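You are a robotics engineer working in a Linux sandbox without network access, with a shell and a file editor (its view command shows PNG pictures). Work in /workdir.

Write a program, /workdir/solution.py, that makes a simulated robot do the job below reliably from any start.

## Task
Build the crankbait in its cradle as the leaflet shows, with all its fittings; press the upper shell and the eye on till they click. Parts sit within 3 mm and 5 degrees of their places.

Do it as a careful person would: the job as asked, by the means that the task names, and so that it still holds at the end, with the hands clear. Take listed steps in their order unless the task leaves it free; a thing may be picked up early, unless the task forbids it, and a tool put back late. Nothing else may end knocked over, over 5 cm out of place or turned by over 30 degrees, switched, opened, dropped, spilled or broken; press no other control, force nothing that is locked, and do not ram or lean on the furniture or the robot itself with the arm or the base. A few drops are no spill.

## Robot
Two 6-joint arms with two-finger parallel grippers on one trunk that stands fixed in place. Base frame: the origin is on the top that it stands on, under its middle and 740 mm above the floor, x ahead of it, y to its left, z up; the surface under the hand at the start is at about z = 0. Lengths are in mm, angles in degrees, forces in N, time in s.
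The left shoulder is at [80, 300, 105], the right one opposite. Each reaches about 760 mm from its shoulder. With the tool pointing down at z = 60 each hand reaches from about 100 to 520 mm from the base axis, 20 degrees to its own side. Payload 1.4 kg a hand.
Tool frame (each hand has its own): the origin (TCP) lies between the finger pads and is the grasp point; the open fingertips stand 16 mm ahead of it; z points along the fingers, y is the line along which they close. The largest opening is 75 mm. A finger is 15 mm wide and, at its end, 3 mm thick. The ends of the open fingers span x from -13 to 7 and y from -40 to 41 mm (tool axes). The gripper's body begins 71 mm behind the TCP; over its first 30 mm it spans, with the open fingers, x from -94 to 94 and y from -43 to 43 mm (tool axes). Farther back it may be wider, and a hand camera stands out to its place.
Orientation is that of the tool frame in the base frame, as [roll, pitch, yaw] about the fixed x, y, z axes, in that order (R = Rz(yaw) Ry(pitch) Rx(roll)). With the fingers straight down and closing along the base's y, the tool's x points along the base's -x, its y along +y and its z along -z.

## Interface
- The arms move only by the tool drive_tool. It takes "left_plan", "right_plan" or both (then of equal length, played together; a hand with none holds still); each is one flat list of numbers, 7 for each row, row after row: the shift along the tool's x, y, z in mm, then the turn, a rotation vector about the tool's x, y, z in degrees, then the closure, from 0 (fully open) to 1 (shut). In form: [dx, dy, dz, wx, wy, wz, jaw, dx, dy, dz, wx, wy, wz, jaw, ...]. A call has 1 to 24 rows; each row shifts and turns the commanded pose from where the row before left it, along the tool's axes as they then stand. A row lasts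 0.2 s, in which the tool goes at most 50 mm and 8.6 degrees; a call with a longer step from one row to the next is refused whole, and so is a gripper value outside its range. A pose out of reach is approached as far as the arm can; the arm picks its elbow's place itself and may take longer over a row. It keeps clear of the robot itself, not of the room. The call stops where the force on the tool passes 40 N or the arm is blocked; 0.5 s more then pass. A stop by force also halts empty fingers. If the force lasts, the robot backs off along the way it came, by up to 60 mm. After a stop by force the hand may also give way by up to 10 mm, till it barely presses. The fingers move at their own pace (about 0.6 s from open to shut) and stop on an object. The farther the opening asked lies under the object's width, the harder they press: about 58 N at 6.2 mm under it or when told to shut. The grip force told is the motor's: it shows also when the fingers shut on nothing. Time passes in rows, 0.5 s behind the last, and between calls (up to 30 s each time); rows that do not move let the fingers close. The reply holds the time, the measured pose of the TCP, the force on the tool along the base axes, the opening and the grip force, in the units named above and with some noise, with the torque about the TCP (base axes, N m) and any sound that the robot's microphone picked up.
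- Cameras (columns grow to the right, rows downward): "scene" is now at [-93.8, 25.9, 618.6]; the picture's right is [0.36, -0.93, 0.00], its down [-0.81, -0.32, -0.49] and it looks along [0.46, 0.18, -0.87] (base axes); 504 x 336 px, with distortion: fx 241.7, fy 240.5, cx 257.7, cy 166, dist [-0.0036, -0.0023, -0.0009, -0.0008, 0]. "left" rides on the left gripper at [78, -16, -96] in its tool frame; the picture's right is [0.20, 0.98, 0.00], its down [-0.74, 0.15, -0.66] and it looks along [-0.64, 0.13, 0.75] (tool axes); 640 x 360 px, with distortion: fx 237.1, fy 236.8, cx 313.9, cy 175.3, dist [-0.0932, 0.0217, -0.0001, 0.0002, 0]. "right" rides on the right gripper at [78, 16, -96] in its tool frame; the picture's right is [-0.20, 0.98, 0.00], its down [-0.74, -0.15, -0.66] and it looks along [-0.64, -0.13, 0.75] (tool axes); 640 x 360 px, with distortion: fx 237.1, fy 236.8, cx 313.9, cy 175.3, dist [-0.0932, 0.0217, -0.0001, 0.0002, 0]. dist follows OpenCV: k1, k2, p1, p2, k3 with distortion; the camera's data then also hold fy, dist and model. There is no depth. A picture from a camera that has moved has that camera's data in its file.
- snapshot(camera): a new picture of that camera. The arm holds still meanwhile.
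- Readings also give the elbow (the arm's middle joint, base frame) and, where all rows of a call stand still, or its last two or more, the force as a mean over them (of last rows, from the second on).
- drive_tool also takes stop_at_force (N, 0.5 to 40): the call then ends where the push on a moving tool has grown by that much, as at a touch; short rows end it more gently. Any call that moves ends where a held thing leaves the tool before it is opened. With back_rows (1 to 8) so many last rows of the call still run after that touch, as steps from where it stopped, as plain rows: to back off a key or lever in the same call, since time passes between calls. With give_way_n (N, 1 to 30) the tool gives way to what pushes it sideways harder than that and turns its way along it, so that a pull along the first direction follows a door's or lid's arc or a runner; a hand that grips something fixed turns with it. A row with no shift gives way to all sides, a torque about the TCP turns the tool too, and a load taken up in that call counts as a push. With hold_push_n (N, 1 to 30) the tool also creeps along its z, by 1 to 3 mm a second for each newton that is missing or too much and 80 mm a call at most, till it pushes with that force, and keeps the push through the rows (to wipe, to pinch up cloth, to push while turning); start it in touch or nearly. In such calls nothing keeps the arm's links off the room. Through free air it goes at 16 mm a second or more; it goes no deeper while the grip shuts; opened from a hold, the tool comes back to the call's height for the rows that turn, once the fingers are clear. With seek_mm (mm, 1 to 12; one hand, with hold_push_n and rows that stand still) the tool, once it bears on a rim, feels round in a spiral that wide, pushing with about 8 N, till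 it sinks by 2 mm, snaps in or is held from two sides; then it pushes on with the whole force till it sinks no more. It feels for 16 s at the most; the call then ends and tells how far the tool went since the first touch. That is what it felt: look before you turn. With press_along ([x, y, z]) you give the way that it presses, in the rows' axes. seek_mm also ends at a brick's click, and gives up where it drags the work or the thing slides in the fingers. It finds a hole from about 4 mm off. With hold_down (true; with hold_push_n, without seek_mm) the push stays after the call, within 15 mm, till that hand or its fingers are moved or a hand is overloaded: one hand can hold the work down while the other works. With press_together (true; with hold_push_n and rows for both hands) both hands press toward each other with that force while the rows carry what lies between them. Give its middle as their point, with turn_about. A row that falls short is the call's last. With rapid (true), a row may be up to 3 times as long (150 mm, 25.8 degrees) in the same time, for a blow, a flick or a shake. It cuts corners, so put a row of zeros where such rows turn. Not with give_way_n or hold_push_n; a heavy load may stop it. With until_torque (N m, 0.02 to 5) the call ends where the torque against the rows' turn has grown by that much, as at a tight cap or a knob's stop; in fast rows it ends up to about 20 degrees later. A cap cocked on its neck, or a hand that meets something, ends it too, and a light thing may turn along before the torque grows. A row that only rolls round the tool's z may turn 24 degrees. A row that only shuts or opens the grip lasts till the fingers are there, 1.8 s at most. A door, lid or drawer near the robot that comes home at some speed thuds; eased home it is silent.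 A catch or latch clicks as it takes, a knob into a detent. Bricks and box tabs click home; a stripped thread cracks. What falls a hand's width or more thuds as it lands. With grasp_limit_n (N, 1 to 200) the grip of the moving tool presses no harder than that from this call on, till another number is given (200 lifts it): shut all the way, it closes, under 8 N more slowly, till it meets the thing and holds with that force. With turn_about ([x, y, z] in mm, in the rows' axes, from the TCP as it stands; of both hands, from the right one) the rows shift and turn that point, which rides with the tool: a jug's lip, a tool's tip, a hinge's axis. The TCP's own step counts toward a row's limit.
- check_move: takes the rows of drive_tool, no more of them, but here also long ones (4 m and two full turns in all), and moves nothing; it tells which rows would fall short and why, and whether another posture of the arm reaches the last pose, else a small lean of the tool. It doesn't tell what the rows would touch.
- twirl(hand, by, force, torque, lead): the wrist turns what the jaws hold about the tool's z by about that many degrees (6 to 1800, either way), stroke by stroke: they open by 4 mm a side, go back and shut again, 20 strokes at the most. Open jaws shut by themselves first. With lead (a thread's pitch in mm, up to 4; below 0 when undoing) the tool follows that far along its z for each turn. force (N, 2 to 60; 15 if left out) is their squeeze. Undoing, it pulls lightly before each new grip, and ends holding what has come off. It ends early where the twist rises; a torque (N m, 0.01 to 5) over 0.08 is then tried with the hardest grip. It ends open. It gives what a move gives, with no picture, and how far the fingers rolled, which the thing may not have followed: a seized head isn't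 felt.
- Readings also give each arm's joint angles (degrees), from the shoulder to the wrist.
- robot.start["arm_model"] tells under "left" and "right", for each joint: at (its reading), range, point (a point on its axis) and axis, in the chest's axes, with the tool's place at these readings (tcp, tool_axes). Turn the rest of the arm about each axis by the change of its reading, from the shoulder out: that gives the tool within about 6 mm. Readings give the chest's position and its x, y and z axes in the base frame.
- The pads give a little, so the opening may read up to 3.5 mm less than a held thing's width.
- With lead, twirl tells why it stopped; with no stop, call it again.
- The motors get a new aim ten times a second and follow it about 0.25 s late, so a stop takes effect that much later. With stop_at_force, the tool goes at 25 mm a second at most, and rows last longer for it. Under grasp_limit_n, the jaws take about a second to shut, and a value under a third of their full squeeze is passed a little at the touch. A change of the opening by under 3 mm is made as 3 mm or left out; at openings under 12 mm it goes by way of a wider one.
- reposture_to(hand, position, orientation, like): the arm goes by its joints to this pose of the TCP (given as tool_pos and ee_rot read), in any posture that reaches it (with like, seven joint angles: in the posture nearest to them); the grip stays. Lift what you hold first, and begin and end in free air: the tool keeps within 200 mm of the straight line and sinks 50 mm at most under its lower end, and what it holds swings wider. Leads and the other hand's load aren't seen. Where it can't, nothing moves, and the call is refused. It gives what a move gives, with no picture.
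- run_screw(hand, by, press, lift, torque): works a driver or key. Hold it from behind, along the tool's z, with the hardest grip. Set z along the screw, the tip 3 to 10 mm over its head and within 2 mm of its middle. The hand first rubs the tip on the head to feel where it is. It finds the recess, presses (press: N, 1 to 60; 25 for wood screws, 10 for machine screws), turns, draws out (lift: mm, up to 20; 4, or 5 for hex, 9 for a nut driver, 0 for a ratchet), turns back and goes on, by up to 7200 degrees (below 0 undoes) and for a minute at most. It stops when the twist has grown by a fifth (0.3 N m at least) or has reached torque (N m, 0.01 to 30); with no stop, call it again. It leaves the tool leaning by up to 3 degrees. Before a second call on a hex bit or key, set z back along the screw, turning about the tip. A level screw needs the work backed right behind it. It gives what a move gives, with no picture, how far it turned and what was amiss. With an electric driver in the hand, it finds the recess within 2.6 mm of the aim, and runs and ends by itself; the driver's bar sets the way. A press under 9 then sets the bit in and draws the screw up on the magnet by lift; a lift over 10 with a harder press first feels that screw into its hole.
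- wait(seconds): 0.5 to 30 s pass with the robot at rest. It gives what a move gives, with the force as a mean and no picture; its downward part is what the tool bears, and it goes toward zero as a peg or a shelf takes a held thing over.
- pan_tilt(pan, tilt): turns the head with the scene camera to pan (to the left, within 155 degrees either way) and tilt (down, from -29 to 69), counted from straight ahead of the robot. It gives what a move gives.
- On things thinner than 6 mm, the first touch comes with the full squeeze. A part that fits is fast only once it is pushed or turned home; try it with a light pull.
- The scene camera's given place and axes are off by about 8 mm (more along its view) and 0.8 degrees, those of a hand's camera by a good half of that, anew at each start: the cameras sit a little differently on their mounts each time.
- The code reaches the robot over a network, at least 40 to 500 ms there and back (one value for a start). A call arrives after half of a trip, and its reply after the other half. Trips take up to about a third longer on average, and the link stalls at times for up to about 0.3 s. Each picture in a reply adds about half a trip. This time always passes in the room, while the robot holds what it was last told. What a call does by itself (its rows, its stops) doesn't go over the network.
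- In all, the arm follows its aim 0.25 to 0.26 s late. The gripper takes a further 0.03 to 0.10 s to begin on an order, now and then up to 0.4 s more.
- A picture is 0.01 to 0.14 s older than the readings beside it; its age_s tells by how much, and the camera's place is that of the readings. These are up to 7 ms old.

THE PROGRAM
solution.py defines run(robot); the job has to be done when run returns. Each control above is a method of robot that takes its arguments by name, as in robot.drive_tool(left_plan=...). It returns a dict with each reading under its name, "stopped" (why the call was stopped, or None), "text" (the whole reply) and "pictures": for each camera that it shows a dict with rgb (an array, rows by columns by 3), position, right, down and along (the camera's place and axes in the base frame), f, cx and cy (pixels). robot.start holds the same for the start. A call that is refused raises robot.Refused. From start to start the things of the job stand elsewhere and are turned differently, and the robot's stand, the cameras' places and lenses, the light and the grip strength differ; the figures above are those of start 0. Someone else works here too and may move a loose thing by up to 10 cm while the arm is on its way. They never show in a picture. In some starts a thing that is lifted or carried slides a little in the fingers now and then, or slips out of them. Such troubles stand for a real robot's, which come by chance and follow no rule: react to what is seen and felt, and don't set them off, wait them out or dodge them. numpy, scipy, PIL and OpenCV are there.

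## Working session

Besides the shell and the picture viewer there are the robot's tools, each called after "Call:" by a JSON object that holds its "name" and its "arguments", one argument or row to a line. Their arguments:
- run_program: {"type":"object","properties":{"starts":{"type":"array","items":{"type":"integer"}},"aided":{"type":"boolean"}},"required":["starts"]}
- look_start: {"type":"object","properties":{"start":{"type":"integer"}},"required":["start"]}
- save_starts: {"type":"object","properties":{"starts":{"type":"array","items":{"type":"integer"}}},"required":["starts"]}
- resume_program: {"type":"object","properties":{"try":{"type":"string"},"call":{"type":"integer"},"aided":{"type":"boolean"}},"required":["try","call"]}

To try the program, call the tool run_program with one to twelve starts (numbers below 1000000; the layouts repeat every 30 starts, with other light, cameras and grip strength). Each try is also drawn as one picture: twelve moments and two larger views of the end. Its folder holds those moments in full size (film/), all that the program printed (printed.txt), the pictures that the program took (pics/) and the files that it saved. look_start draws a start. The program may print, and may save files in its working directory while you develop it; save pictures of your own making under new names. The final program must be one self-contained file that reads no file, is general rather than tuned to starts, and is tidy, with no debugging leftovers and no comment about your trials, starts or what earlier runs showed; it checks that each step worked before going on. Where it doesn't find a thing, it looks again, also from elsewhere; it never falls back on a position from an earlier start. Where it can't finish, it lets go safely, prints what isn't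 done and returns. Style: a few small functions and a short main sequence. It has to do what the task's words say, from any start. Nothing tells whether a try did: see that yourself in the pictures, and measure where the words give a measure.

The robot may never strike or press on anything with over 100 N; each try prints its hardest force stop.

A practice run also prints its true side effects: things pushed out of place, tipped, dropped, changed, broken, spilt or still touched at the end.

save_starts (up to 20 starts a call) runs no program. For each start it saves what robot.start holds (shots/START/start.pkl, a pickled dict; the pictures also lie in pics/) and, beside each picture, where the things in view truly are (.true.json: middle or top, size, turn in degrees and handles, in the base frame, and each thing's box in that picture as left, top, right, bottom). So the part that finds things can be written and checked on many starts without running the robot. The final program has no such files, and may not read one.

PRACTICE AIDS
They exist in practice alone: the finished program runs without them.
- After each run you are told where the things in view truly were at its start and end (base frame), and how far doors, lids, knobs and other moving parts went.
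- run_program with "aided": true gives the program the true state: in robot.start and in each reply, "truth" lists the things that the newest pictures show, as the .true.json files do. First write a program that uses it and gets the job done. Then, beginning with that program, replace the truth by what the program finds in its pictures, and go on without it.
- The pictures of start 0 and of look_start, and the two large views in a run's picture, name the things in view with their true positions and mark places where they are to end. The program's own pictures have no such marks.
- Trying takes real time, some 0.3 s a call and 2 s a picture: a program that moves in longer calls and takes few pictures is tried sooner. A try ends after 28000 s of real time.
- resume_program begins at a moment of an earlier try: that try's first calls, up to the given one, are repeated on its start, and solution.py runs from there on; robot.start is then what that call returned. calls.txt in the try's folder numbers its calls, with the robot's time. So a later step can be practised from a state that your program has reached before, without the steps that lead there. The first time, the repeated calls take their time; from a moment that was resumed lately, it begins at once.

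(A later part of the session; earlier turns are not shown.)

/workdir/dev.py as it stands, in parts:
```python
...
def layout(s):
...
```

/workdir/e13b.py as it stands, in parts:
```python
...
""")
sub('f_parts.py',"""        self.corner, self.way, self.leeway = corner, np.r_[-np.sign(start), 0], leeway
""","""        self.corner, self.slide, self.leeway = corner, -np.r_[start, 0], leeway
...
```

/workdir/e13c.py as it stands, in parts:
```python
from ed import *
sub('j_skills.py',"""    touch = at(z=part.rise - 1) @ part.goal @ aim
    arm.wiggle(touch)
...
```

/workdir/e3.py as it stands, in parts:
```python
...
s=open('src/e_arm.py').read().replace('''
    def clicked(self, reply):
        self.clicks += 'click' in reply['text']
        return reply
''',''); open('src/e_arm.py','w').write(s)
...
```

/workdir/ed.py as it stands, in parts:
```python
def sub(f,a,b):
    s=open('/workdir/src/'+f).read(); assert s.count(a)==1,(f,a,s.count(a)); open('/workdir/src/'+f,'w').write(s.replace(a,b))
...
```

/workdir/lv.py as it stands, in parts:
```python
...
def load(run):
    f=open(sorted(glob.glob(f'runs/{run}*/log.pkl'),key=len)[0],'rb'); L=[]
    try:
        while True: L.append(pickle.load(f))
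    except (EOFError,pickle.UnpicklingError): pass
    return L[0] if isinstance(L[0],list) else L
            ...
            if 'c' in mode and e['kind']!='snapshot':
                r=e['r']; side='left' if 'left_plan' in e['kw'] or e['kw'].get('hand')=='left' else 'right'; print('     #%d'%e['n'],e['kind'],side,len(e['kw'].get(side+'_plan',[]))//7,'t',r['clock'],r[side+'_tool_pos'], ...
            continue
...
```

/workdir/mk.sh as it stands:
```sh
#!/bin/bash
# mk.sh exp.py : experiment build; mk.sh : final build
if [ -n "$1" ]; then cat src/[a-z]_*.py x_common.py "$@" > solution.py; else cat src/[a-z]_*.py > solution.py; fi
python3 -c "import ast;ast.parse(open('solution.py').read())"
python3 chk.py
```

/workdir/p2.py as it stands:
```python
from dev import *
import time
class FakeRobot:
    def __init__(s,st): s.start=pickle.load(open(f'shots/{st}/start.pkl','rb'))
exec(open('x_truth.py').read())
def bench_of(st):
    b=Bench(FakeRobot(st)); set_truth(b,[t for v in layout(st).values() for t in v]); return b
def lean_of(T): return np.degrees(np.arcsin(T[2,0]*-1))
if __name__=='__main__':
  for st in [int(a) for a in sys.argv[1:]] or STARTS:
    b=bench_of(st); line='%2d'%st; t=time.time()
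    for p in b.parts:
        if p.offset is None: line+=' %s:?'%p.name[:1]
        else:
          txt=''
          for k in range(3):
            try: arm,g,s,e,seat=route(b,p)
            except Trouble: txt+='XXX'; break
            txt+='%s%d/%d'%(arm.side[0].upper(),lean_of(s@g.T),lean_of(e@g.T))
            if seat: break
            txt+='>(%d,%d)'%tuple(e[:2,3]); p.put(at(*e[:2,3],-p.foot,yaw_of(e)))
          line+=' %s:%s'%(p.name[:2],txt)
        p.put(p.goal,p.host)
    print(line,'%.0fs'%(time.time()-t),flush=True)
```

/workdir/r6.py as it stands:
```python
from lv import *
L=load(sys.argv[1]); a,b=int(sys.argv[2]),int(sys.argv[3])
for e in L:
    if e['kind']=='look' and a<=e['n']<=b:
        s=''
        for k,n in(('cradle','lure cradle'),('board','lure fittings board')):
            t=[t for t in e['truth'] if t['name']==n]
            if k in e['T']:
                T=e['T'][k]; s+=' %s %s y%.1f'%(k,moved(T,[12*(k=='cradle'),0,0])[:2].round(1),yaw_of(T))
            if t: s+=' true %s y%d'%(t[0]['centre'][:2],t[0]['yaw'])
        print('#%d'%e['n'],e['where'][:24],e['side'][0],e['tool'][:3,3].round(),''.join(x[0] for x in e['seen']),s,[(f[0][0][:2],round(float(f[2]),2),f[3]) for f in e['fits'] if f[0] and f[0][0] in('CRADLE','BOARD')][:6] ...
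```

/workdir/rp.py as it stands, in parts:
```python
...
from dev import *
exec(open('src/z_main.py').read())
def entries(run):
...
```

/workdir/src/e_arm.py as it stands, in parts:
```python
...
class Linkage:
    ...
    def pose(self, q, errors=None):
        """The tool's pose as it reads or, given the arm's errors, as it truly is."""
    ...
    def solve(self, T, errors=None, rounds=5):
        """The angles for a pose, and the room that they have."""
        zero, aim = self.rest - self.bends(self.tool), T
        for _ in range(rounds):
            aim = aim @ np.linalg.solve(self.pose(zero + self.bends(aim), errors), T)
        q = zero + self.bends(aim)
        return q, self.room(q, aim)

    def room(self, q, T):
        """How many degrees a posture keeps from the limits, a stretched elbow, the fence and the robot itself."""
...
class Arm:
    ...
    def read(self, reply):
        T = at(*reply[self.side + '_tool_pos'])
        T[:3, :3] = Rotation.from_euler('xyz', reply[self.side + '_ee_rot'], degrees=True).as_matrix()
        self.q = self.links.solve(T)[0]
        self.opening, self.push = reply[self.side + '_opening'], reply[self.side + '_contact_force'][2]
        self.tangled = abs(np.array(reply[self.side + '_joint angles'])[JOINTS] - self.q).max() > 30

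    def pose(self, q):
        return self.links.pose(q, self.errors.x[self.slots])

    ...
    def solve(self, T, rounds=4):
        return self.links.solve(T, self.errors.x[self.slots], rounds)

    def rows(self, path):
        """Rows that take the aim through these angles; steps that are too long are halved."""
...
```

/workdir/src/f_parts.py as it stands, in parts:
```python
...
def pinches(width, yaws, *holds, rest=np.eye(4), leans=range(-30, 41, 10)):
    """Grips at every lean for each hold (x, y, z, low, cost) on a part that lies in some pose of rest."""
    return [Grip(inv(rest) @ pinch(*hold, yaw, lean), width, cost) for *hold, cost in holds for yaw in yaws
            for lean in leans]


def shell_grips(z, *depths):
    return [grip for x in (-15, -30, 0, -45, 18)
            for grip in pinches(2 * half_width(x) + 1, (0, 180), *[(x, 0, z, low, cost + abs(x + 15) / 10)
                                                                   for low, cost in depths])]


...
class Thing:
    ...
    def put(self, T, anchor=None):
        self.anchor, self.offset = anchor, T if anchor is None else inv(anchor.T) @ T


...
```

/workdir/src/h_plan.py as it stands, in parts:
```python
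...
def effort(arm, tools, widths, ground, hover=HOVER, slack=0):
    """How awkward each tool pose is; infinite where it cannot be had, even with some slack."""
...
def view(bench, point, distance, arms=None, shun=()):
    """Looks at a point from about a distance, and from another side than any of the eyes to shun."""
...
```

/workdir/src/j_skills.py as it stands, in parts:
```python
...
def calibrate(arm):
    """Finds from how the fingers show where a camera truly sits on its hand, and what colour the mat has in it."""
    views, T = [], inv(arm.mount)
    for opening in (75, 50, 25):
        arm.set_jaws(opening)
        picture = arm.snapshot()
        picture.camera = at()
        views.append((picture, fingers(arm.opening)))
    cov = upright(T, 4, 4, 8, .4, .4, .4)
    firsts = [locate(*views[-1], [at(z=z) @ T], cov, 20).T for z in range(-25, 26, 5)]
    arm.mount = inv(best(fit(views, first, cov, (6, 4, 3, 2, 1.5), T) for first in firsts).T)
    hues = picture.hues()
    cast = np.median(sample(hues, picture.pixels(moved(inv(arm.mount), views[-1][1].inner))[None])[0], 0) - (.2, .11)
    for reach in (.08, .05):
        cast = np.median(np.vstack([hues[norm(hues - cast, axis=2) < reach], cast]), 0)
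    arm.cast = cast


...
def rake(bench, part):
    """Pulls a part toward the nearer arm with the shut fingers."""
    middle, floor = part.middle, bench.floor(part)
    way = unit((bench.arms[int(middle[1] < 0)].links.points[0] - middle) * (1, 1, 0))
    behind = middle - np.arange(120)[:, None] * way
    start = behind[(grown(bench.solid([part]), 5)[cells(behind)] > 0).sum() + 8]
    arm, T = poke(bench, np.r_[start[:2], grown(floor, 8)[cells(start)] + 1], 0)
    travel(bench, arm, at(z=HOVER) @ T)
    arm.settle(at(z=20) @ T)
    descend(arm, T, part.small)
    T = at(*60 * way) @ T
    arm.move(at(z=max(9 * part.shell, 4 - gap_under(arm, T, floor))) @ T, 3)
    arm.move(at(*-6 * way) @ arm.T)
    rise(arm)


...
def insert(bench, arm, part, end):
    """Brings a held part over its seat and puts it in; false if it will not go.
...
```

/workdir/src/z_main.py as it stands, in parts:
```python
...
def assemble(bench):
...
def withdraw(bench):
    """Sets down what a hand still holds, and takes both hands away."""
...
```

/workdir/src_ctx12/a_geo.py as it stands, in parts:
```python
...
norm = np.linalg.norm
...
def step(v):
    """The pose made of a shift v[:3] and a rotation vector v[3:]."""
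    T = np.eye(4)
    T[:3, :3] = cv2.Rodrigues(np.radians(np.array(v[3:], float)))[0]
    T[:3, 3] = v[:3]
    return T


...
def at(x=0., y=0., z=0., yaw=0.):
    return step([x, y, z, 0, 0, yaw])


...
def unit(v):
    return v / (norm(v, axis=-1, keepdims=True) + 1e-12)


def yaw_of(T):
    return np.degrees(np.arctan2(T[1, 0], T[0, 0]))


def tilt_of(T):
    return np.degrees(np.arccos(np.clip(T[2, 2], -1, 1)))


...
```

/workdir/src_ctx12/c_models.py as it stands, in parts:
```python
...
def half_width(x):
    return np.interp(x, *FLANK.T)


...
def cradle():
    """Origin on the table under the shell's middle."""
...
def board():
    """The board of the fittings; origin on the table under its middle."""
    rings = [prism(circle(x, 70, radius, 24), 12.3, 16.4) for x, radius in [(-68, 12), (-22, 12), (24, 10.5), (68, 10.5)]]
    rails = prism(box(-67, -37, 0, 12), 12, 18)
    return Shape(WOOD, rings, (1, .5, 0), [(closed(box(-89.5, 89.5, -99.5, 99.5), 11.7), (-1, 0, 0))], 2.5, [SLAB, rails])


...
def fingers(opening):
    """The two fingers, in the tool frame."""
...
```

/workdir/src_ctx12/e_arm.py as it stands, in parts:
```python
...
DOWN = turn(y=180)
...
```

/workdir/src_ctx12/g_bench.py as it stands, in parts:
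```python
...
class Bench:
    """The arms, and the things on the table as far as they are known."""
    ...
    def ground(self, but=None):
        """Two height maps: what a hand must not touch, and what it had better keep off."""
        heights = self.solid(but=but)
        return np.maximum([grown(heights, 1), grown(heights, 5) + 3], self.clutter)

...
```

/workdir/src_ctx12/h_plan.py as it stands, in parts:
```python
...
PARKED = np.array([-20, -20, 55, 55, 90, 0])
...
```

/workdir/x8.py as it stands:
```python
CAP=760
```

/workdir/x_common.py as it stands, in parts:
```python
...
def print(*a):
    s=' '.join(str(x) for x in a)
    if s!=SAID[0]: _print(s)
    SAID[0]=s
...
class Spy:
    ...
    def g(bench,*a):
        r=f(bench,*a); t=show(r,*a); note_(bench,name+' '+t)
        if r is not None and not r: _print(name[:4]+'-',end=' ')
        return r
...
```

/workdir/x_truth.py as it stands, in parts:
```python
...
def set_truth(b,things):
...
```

```bash
cd /workdir && cat > s4.py <<'EOF'
from p2 import *
BAD=pickle.load(open('bad.pkl','rb'))
for st,xy in((1,(79,146)),(13,(117,616))):
    T=bench_of(st).parts[0].T.copy(); T[:3,3]=*xy,14; BAD.append((st,T))
xs=(-58,-45,-30,-15,0,18,38,58,70)
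for st,T in BAD:
    b=bench_of(st); p=b.parts[0]; p.put(T); g=b.ground(p); print(st,T[:3,3].round(),round(yaw_of(T)))
    for arm in b.arms:
        out=''
        for x in xs:
            G=pinches(2*half_width(x)+1,(0,180),(x,0,-3,-8.5,0),(x,0,-3,-5,3),leans=range(-50,61,10))
            c=effort(arm,T@np.array([q.T for q in G]),G[0].width,g); k=c.argmin(); out+=' %d:%.0f(%d)'%(x,c[k],tilt_of(G[k].T@DOWN))
        print('  ',arm.side,out)
EOF
time python s4.py; python r6.py 024_start54 60 140 2>&1 | head -12
```

```text
1 [ 63. 170.  14.] -152
   left  -58:inf(49) -45:inf(49) -30:inf(49) -15:inf(49) 0:inf(49) 18:inf(49) 38:inf(49) 58:inf(49) 70:inf(49)
   right  -58:inf(49) -45:inf(49) -30:inf(49) -15:inf(49) 0:inf(49) 18:inf(49) 38:inf(49) 58:inf(49) 70:inf(49)
9 [160. 360.  14.] 113
   left  -58:inf(49) -45:inf(49) -30:inf(49) -15:inf(49) 0:inf(49) 18:inf(49) 38:inf(49) 58:1(29) 70:0(19)
   right  -58:inf(49) -45:inf(49) -30:inf(49) -15:inf(49) 0:inf(49) 18:inf(49) 38:inf(49) 58:inf(49) 70:inf(49)
24 [177. 282.  14.] -83
   left  -58:inf(49) -45:inf(49) -30:inf(49) -15:inf(49) 0:inf(49) 18:inf(49) 38:2(29) 58:0(19) 70:0(10)
   right  -58:inf(49) -45:inf(49) -30:inf(49) -15:inf(49) 0:inf(49) 18:inf(49) 38:inf(49) 58:8(30) 70:7(30)
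1 [ 79. 146.  14.] -152
   left  -58:inf(49) -45:inf(49) -30:inf(49) -15:3(10) 0:4(19) 18:4(19) 38:3(0) 58:2(10) 70:1(10)
   right  -58:inf(49) -45:inf(49) -30:inf(49) -15:inf(49) 0:inf(49) 18:inf(49) 38:inf(49) 58:inf(49) 70:inf(49)
13 [117. 616.  14.] -108
   left  -58:0(0) -45:0(0) -30:0(0) -15:0(10) 0:0(10) 18:0(10) 38:0(10) 58:0(10) 70:0(10)
   right  -58:inf(49) -45:inf(49) -30:inf(49) -15:inf(49) 0:inf(49) 18:inf(49) 38:inf(49) 58:inf(49) 70:inf(49)
#61 view<landmark<take_stock l [212. -87. 148.] c  cradle [319.9 141.3] y93.9 true [322.0, 142.0] y95 true [256.0, -90.0] y-90 [('BO', 1.0, 283), ('BO', 1.0, 283)]
#63 view<examine<find l [194. 247.  76.] c  cradle [320.  141.5] y94.0 true [322.0, 142.0] y95 board [250.4 -88.9] y-91.1 true [256.0, -90.0] y-90 []
#65 view<examine<find l [271. 315.  82.] cb  cradle [319.8 141.9] y94.1 true [322.0, 142.0] y95 board [250.2 -88.5] y-91.0 true [256.0, -90.0] y-90 []
#72 view<examine<find l [180. 285. 110.] c  cradle [319.8 141.4] y94.2 true [322.0, 142.0] y95 board [250.3 -89. ] y-91.0 true [256.0, -90.0] y-90 []
#74 view<examine<find l [253. 341.  85.]   cradle [319.8 141.4] y94.2 true [322.0, 142.0] y95 board [250.3 -89. ] y-91.0 true [256.0, -90.0] y-90 []
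#81 view<examine<find l [191. 248.  71.] c  cradle [319.7 141.3] y94.1 true [322.0, 142.0] y95 board [250.2 -89.1] y-91.0 true [256.0, -90.0] y-90 []
#83 view<examine<find l [275. 290.  83.] c  cradle [319.7 141.5] y94.1 true [322.0, 142.0] y95 board [250.2 -89. ] y-91.0 true [256.0, -90.0] y-90 []
#91 view<examine<find l [178. 285. 110.] c  cradle [319.8 141.2] y94.2 true [322.0, 142.0] y95 board [250.3 -89.2] y-91.0 true [256.0, -90.0] y-90 []
#93 view<examine<find l [254. 342.  85.]   cradle [319.8 141.2] y94.2 true [322.0, 142.0] y95 board [250.3 -89.2] y-91.0 true [256.0, -90.0] y-90 []
#101 view<examine<find l [181. 285. 110.] cb  cradle [319.9 141.2] y94.1 true [322.0, 142.0] y95 board [250.6 -89.3] y-91.1 true [256.0, -90.0] y-90 []
#103 view<examine<find l [276. 277.  81.] c  cradle [320.  141.5] y94.1 true [322.0, 142.0] y95 board [250.6 -89.1] y-91.1 true [256.0, -90.0] y-90 []
#110 view<examine<find l [179. 283. 112.] c  cradle [319.8 141.5] y94.2 true [322.0, 142.0] y95 board [250.6 -89. ] y-91.1 true [256.0, -90.0] y-90 []
real	0m9.512s
user	0m8.374s
sys	0m1.712s
```

```bash
cd /workdir && cat > e13d.py <<'EOF'
from ed import *
sub('f_parts.py',"for x in (-15, -30, 0, -45, 18)","for x in (-15, -30, 0, -45, 18, 38, 58)")
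sub('j_skills.py','''    """Pulls a part toward the nearer arm with the shut fingers."""
    middle, floor = part.middle, bench.floor(part)
    way = unit((bench.arms[int(middle[1] < 0)].links.points[0] - middle) * (1, 1, 0))
''','''    """Shoves a part with the shut fingers toward the middle of the nearer arm's reach."""
    middle, floor = part.middle, bench.floor(part)
    way = (bench.arms[int(middle[1] < 0)].links.points[0] - middle) * (1, 1, 0)
    way = unit(way * (norm(way) - 260))
''')
EOF
python e13d.py; cat > sm.py <<'EOF'
"""smoke test with a perfect kinematic robot and no pictures"""
from p2 import *
exec(open('src/z_main.py').read())
class Fake:
    Refused=type('Refused',(Exception,),{})
    def __init__(s,st):
        s.start=pickle.load(open(f'shots/{st}/start.pkl','rb')); s.T={}; s.o={'left':75,'right':75}; s.n=0; s.b=None; s.snap=False
        for a in('left','right'):
            T=at(*s.start[a+'_tool_pos']); T[:3,:3]=Rotation.from_euler('xyz',s.start[a+'_ee_rot'],degrees=True).as_matrix(); s.T[a]=T
    def reply(s):
        r=dict(stopped=None,text='heard: snap' if s.snap else ''); s.snap=False; s.n+=1
        for a,arm in zip(('left','right'),s.b.arms):
            T=s.T[a]; r.update({a+'_tool_pos':T[:3,3],a+'_ee_rot':Rotation.from_matrix(T[:3,:3]).as_euler('xyz',degrees=True),a+'_opening':s.o[a],a+'_contact_force':[0,0,0],a+'_joint angles':np.insert(arm.links.solve(T)[0],2,0)})
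        return r
    def drive_tool(s,**k):
        a='left' if 'left_plan' in k else 'right'; rows=np.reshape(k[a+'_plan'],(-1,7)); assert len(rows)<=24 and norm(rows[:,:3],axis=1).max()<50 and norm(rows[:,3:6],axis=1).max()<8.6
        for r in rows: s.T[a]=s.T[a]@step(r[:6])
        f=sys._getframe(1); names=[]
        while f: 
            names.append(f.f_code.co_name)
            if f.f_code.co_name=='pick': g=f.f_locals.get('grip')
            f=f.f_back
        if rows[-1,6]<1: s.o[a]=75*(1-rows[-1,6])
        elif 'set_jaws' in names: s.o[a]=g.width-1.2 if 'pick' in names else 0
        if 'press' in names and 'bear' in names: s.snap=rng.random()<.3
        if 'bear' in names: s.T[a]=s.b.arms[a=='right'].links.pose(s.b.arms[a=='right'].solve(sys._getframe(2).f_locals['stages'][-1][0])[0]); s.fix=a
        r=s.reply()
        if 'bear' in names: r['stopped']='x'
        return r
    def reposture_to(s,hand,position,orientation,like):
        T=at(*position); T[:3,:3]=Rotation.from_euler('xyz',orientation,degrees=True).as_matrix(); print('rp%.1f'%norm(T[:3,3]-s.T[hand][:3,3]),end=' '); s.T[hand]=T; return s.reply()
rng=np.random.default_rng(0)
class Pic: pass
def look(b,arm):
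    p=Pic(); p.eye=(arm.T@arm.mount)[:3,3]; p.arm=arm; b.cradle.seen=True; return p
Bench.look=look; track=lambda b,a: b.look(a); refit=lambda *a: None; seated=lambda b,p: True
def find(b,p): view(b,p.middle,150)
_w=work_in
def work_in(b,a,p,s): return _w(b,a,p,s) and rng.random()<.6
_adv=advance
def advance(b,p): print(p.name,end='; ',flush=True); _adv(b,p)
for st in map(int,sys.argv[1:]):
    R=Fake(st); b=Bench(R); R.b=b; set_truth(b,[t for v in layout(st).values() for t in v]); b.surveyed=True; b.arms[1].links.fence=max(FENCE,330-b.board.T[1,3])
    for p in b.parts:
        p.flat=p.on_board is not None
        if not p.known: p.put(at(200,-20,0))
    assemble(b); withdraw(b); print('\n',st,R.n,'fence',b.arms[1].links.fence,'parked room',b.arms[1].links.room(PARKED,b.arms[1].links.pose(PARKED)),b.arms[1].links.pose(PARKED)[:3,3])
EOF
time python sm.py 24 2>&1 | tail -20 | cut -c1-1500
```

```text
    ~~~~~~~~^^^
  File "<string>", line 79, in assemble
  File "/workdir/sm.py", line 41, in advance
    def advance(b,p): print(p.name,end='; ',flush=True); _adv(b,p)
                                                         ~~~~^^^^^
  File "<string>", line 63, in advance
  File "/workdir/src/j_skills.py", line 136, in pick
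    refit(bench, arm, part, 20)
    ~~~~~^^^^^^^^^^^^^^^^^^^^^^
  File "/workdir/src/j_skills.py", line 26, in refit
    found = locate(bench.look(arm), part.shape, [part.T], sigmas, reach)
  File "/workdir/src/d_fit.py", line 212, in locate
    slid = sorted(((*slide(picture, shape, T, reach), T) for T in guesses), key=lambda s: -s[0])
  File "/workdir/src/d_fit.py", line 212, in <genexpr>
    slid = sorted(((*slide(picture, shape, T, reach), T) for T in guesses), key=lambda s: -s[0])
                     ~~~~~^^^^^^^^^^^^^^^^^^^^^^^^^^
  File "/workdir/src/d_fit.py", line 194, in slide
    points, uv, normals, tints = picture.edges(shape, T)
                                 ^^^^^^^^^^^^^
AttributeError: 'Pic' object has no attribute 'edges'
real	0m4.056s
user	0m4.119s
sys	0m0.596s
```

```bash
cd /workdir && python - <<'EOF'
s=open('sm.py').read()
s=s.replace("from p2 import *\nexec(open('src/z_main.py').read())","exec(open('p2.py').read().split(\"if __name__\")[0].replace('from dev import *',\"exec(open('dev.py').read())\"))\nexec(open('src/z_main.py').read())")
open('sm.py','w').write(s)
EOF
time python sm.py 24 2>&1 | tail -20 | cut -c1-1500
```

```text
lower shell; lower shell; weight 1; weight 1; weight 2; weight 2; rattle 1; rattle 1; lower shell; rattle 1; rattle 1; rattle 2; rattle 2; hanger 1; hanger 1; hanger 2; rp0.0 hanger 2; lip; rp0.0 lip; fin; rp0.0 fin; upper shell; rp0.0 upper shell; eye; rp0.0 eye; rp0.0 
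 24 256 fence 485 parked room 12.75417116916477 [ 305.54 -389.4   544.3 ]
real	0m25.958s
user	0m34.135s
sys	0m0.704s
```

```bash
cd /workdir && sed -i "s/for v in layout(st).values() for t in v\]); return b/for v in layout(st).values() for t in v]); b.arms[1].links.fence=max(FENCE,330-b.board.T[1,3]); return b/" p2.py && (timeout 100 python p2.py 1 6 17 > p2a.out &) ; timeout 100 python p2.py 3 7 9 16; sleep 3; cat p2a.out; echo "CAP=850" > x8.py; ./mk.sh x8.py; python -c "import ast;ast.parse(open('solution.py').read())"
```

```text
 3 lo:L0/0 we:R-14/-14 we:R-14/-14 ra:R-4/-4 ra:R-4/-4 ha:R0/0 ha:R10/10 li:R0/0 fi:R10/10 up:L-9/-9>(160,0)R0/0 ey:R-9/-9 21s
 7 lo:L-9/-9 we:R-24/-24 we:R-34/-34 ra:L-24/-24 r:? ha:R29/30 ha:R29/30 li:L-19/-19 fi:L29/30 up:L-9/-9 ey:R-19/-19 11s
 9 lo:L-9/-9 we:R-14/-14 we:R-14/-14 ra:R-14/-14 ra:R-14/-14 ha:R10/10 ha:R10/10 li:R-9/-9 fi:R-19/-19 up:L-9/-9 ey:R-9/-9 3s
16 lo:L-19/-19 we:R-39/-39 we:R-29/-29 ra:L-14/-14 ra:R-9/-9 ha:L0/0 ha:L20/20 li:R0/0>(190,0)L-9/-9 fi:R20/20 up:L0/0 ey:L-29/-29 6s
 1 lo:L10/10 we:R45/-44 we:R-14/-14 ra:R-14/-14 ra:R-14/-14 ha:R0/0 ha:R0/0 li:R0/0 fi:R10/10 up:L-9/-9>(190,0)R-9/-9 ey:R-9/-9 30s
 6 lo:R0/0 we:R-14/-14 we:R-4/-4 ra:R-9/-9 r:? ha:R-9/-9 ha:R0/0 li:R-9/-9 fi:R0/0 up:L-9/-9>(190,0)R-9/-9 ey:R-9/-9 14s
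```

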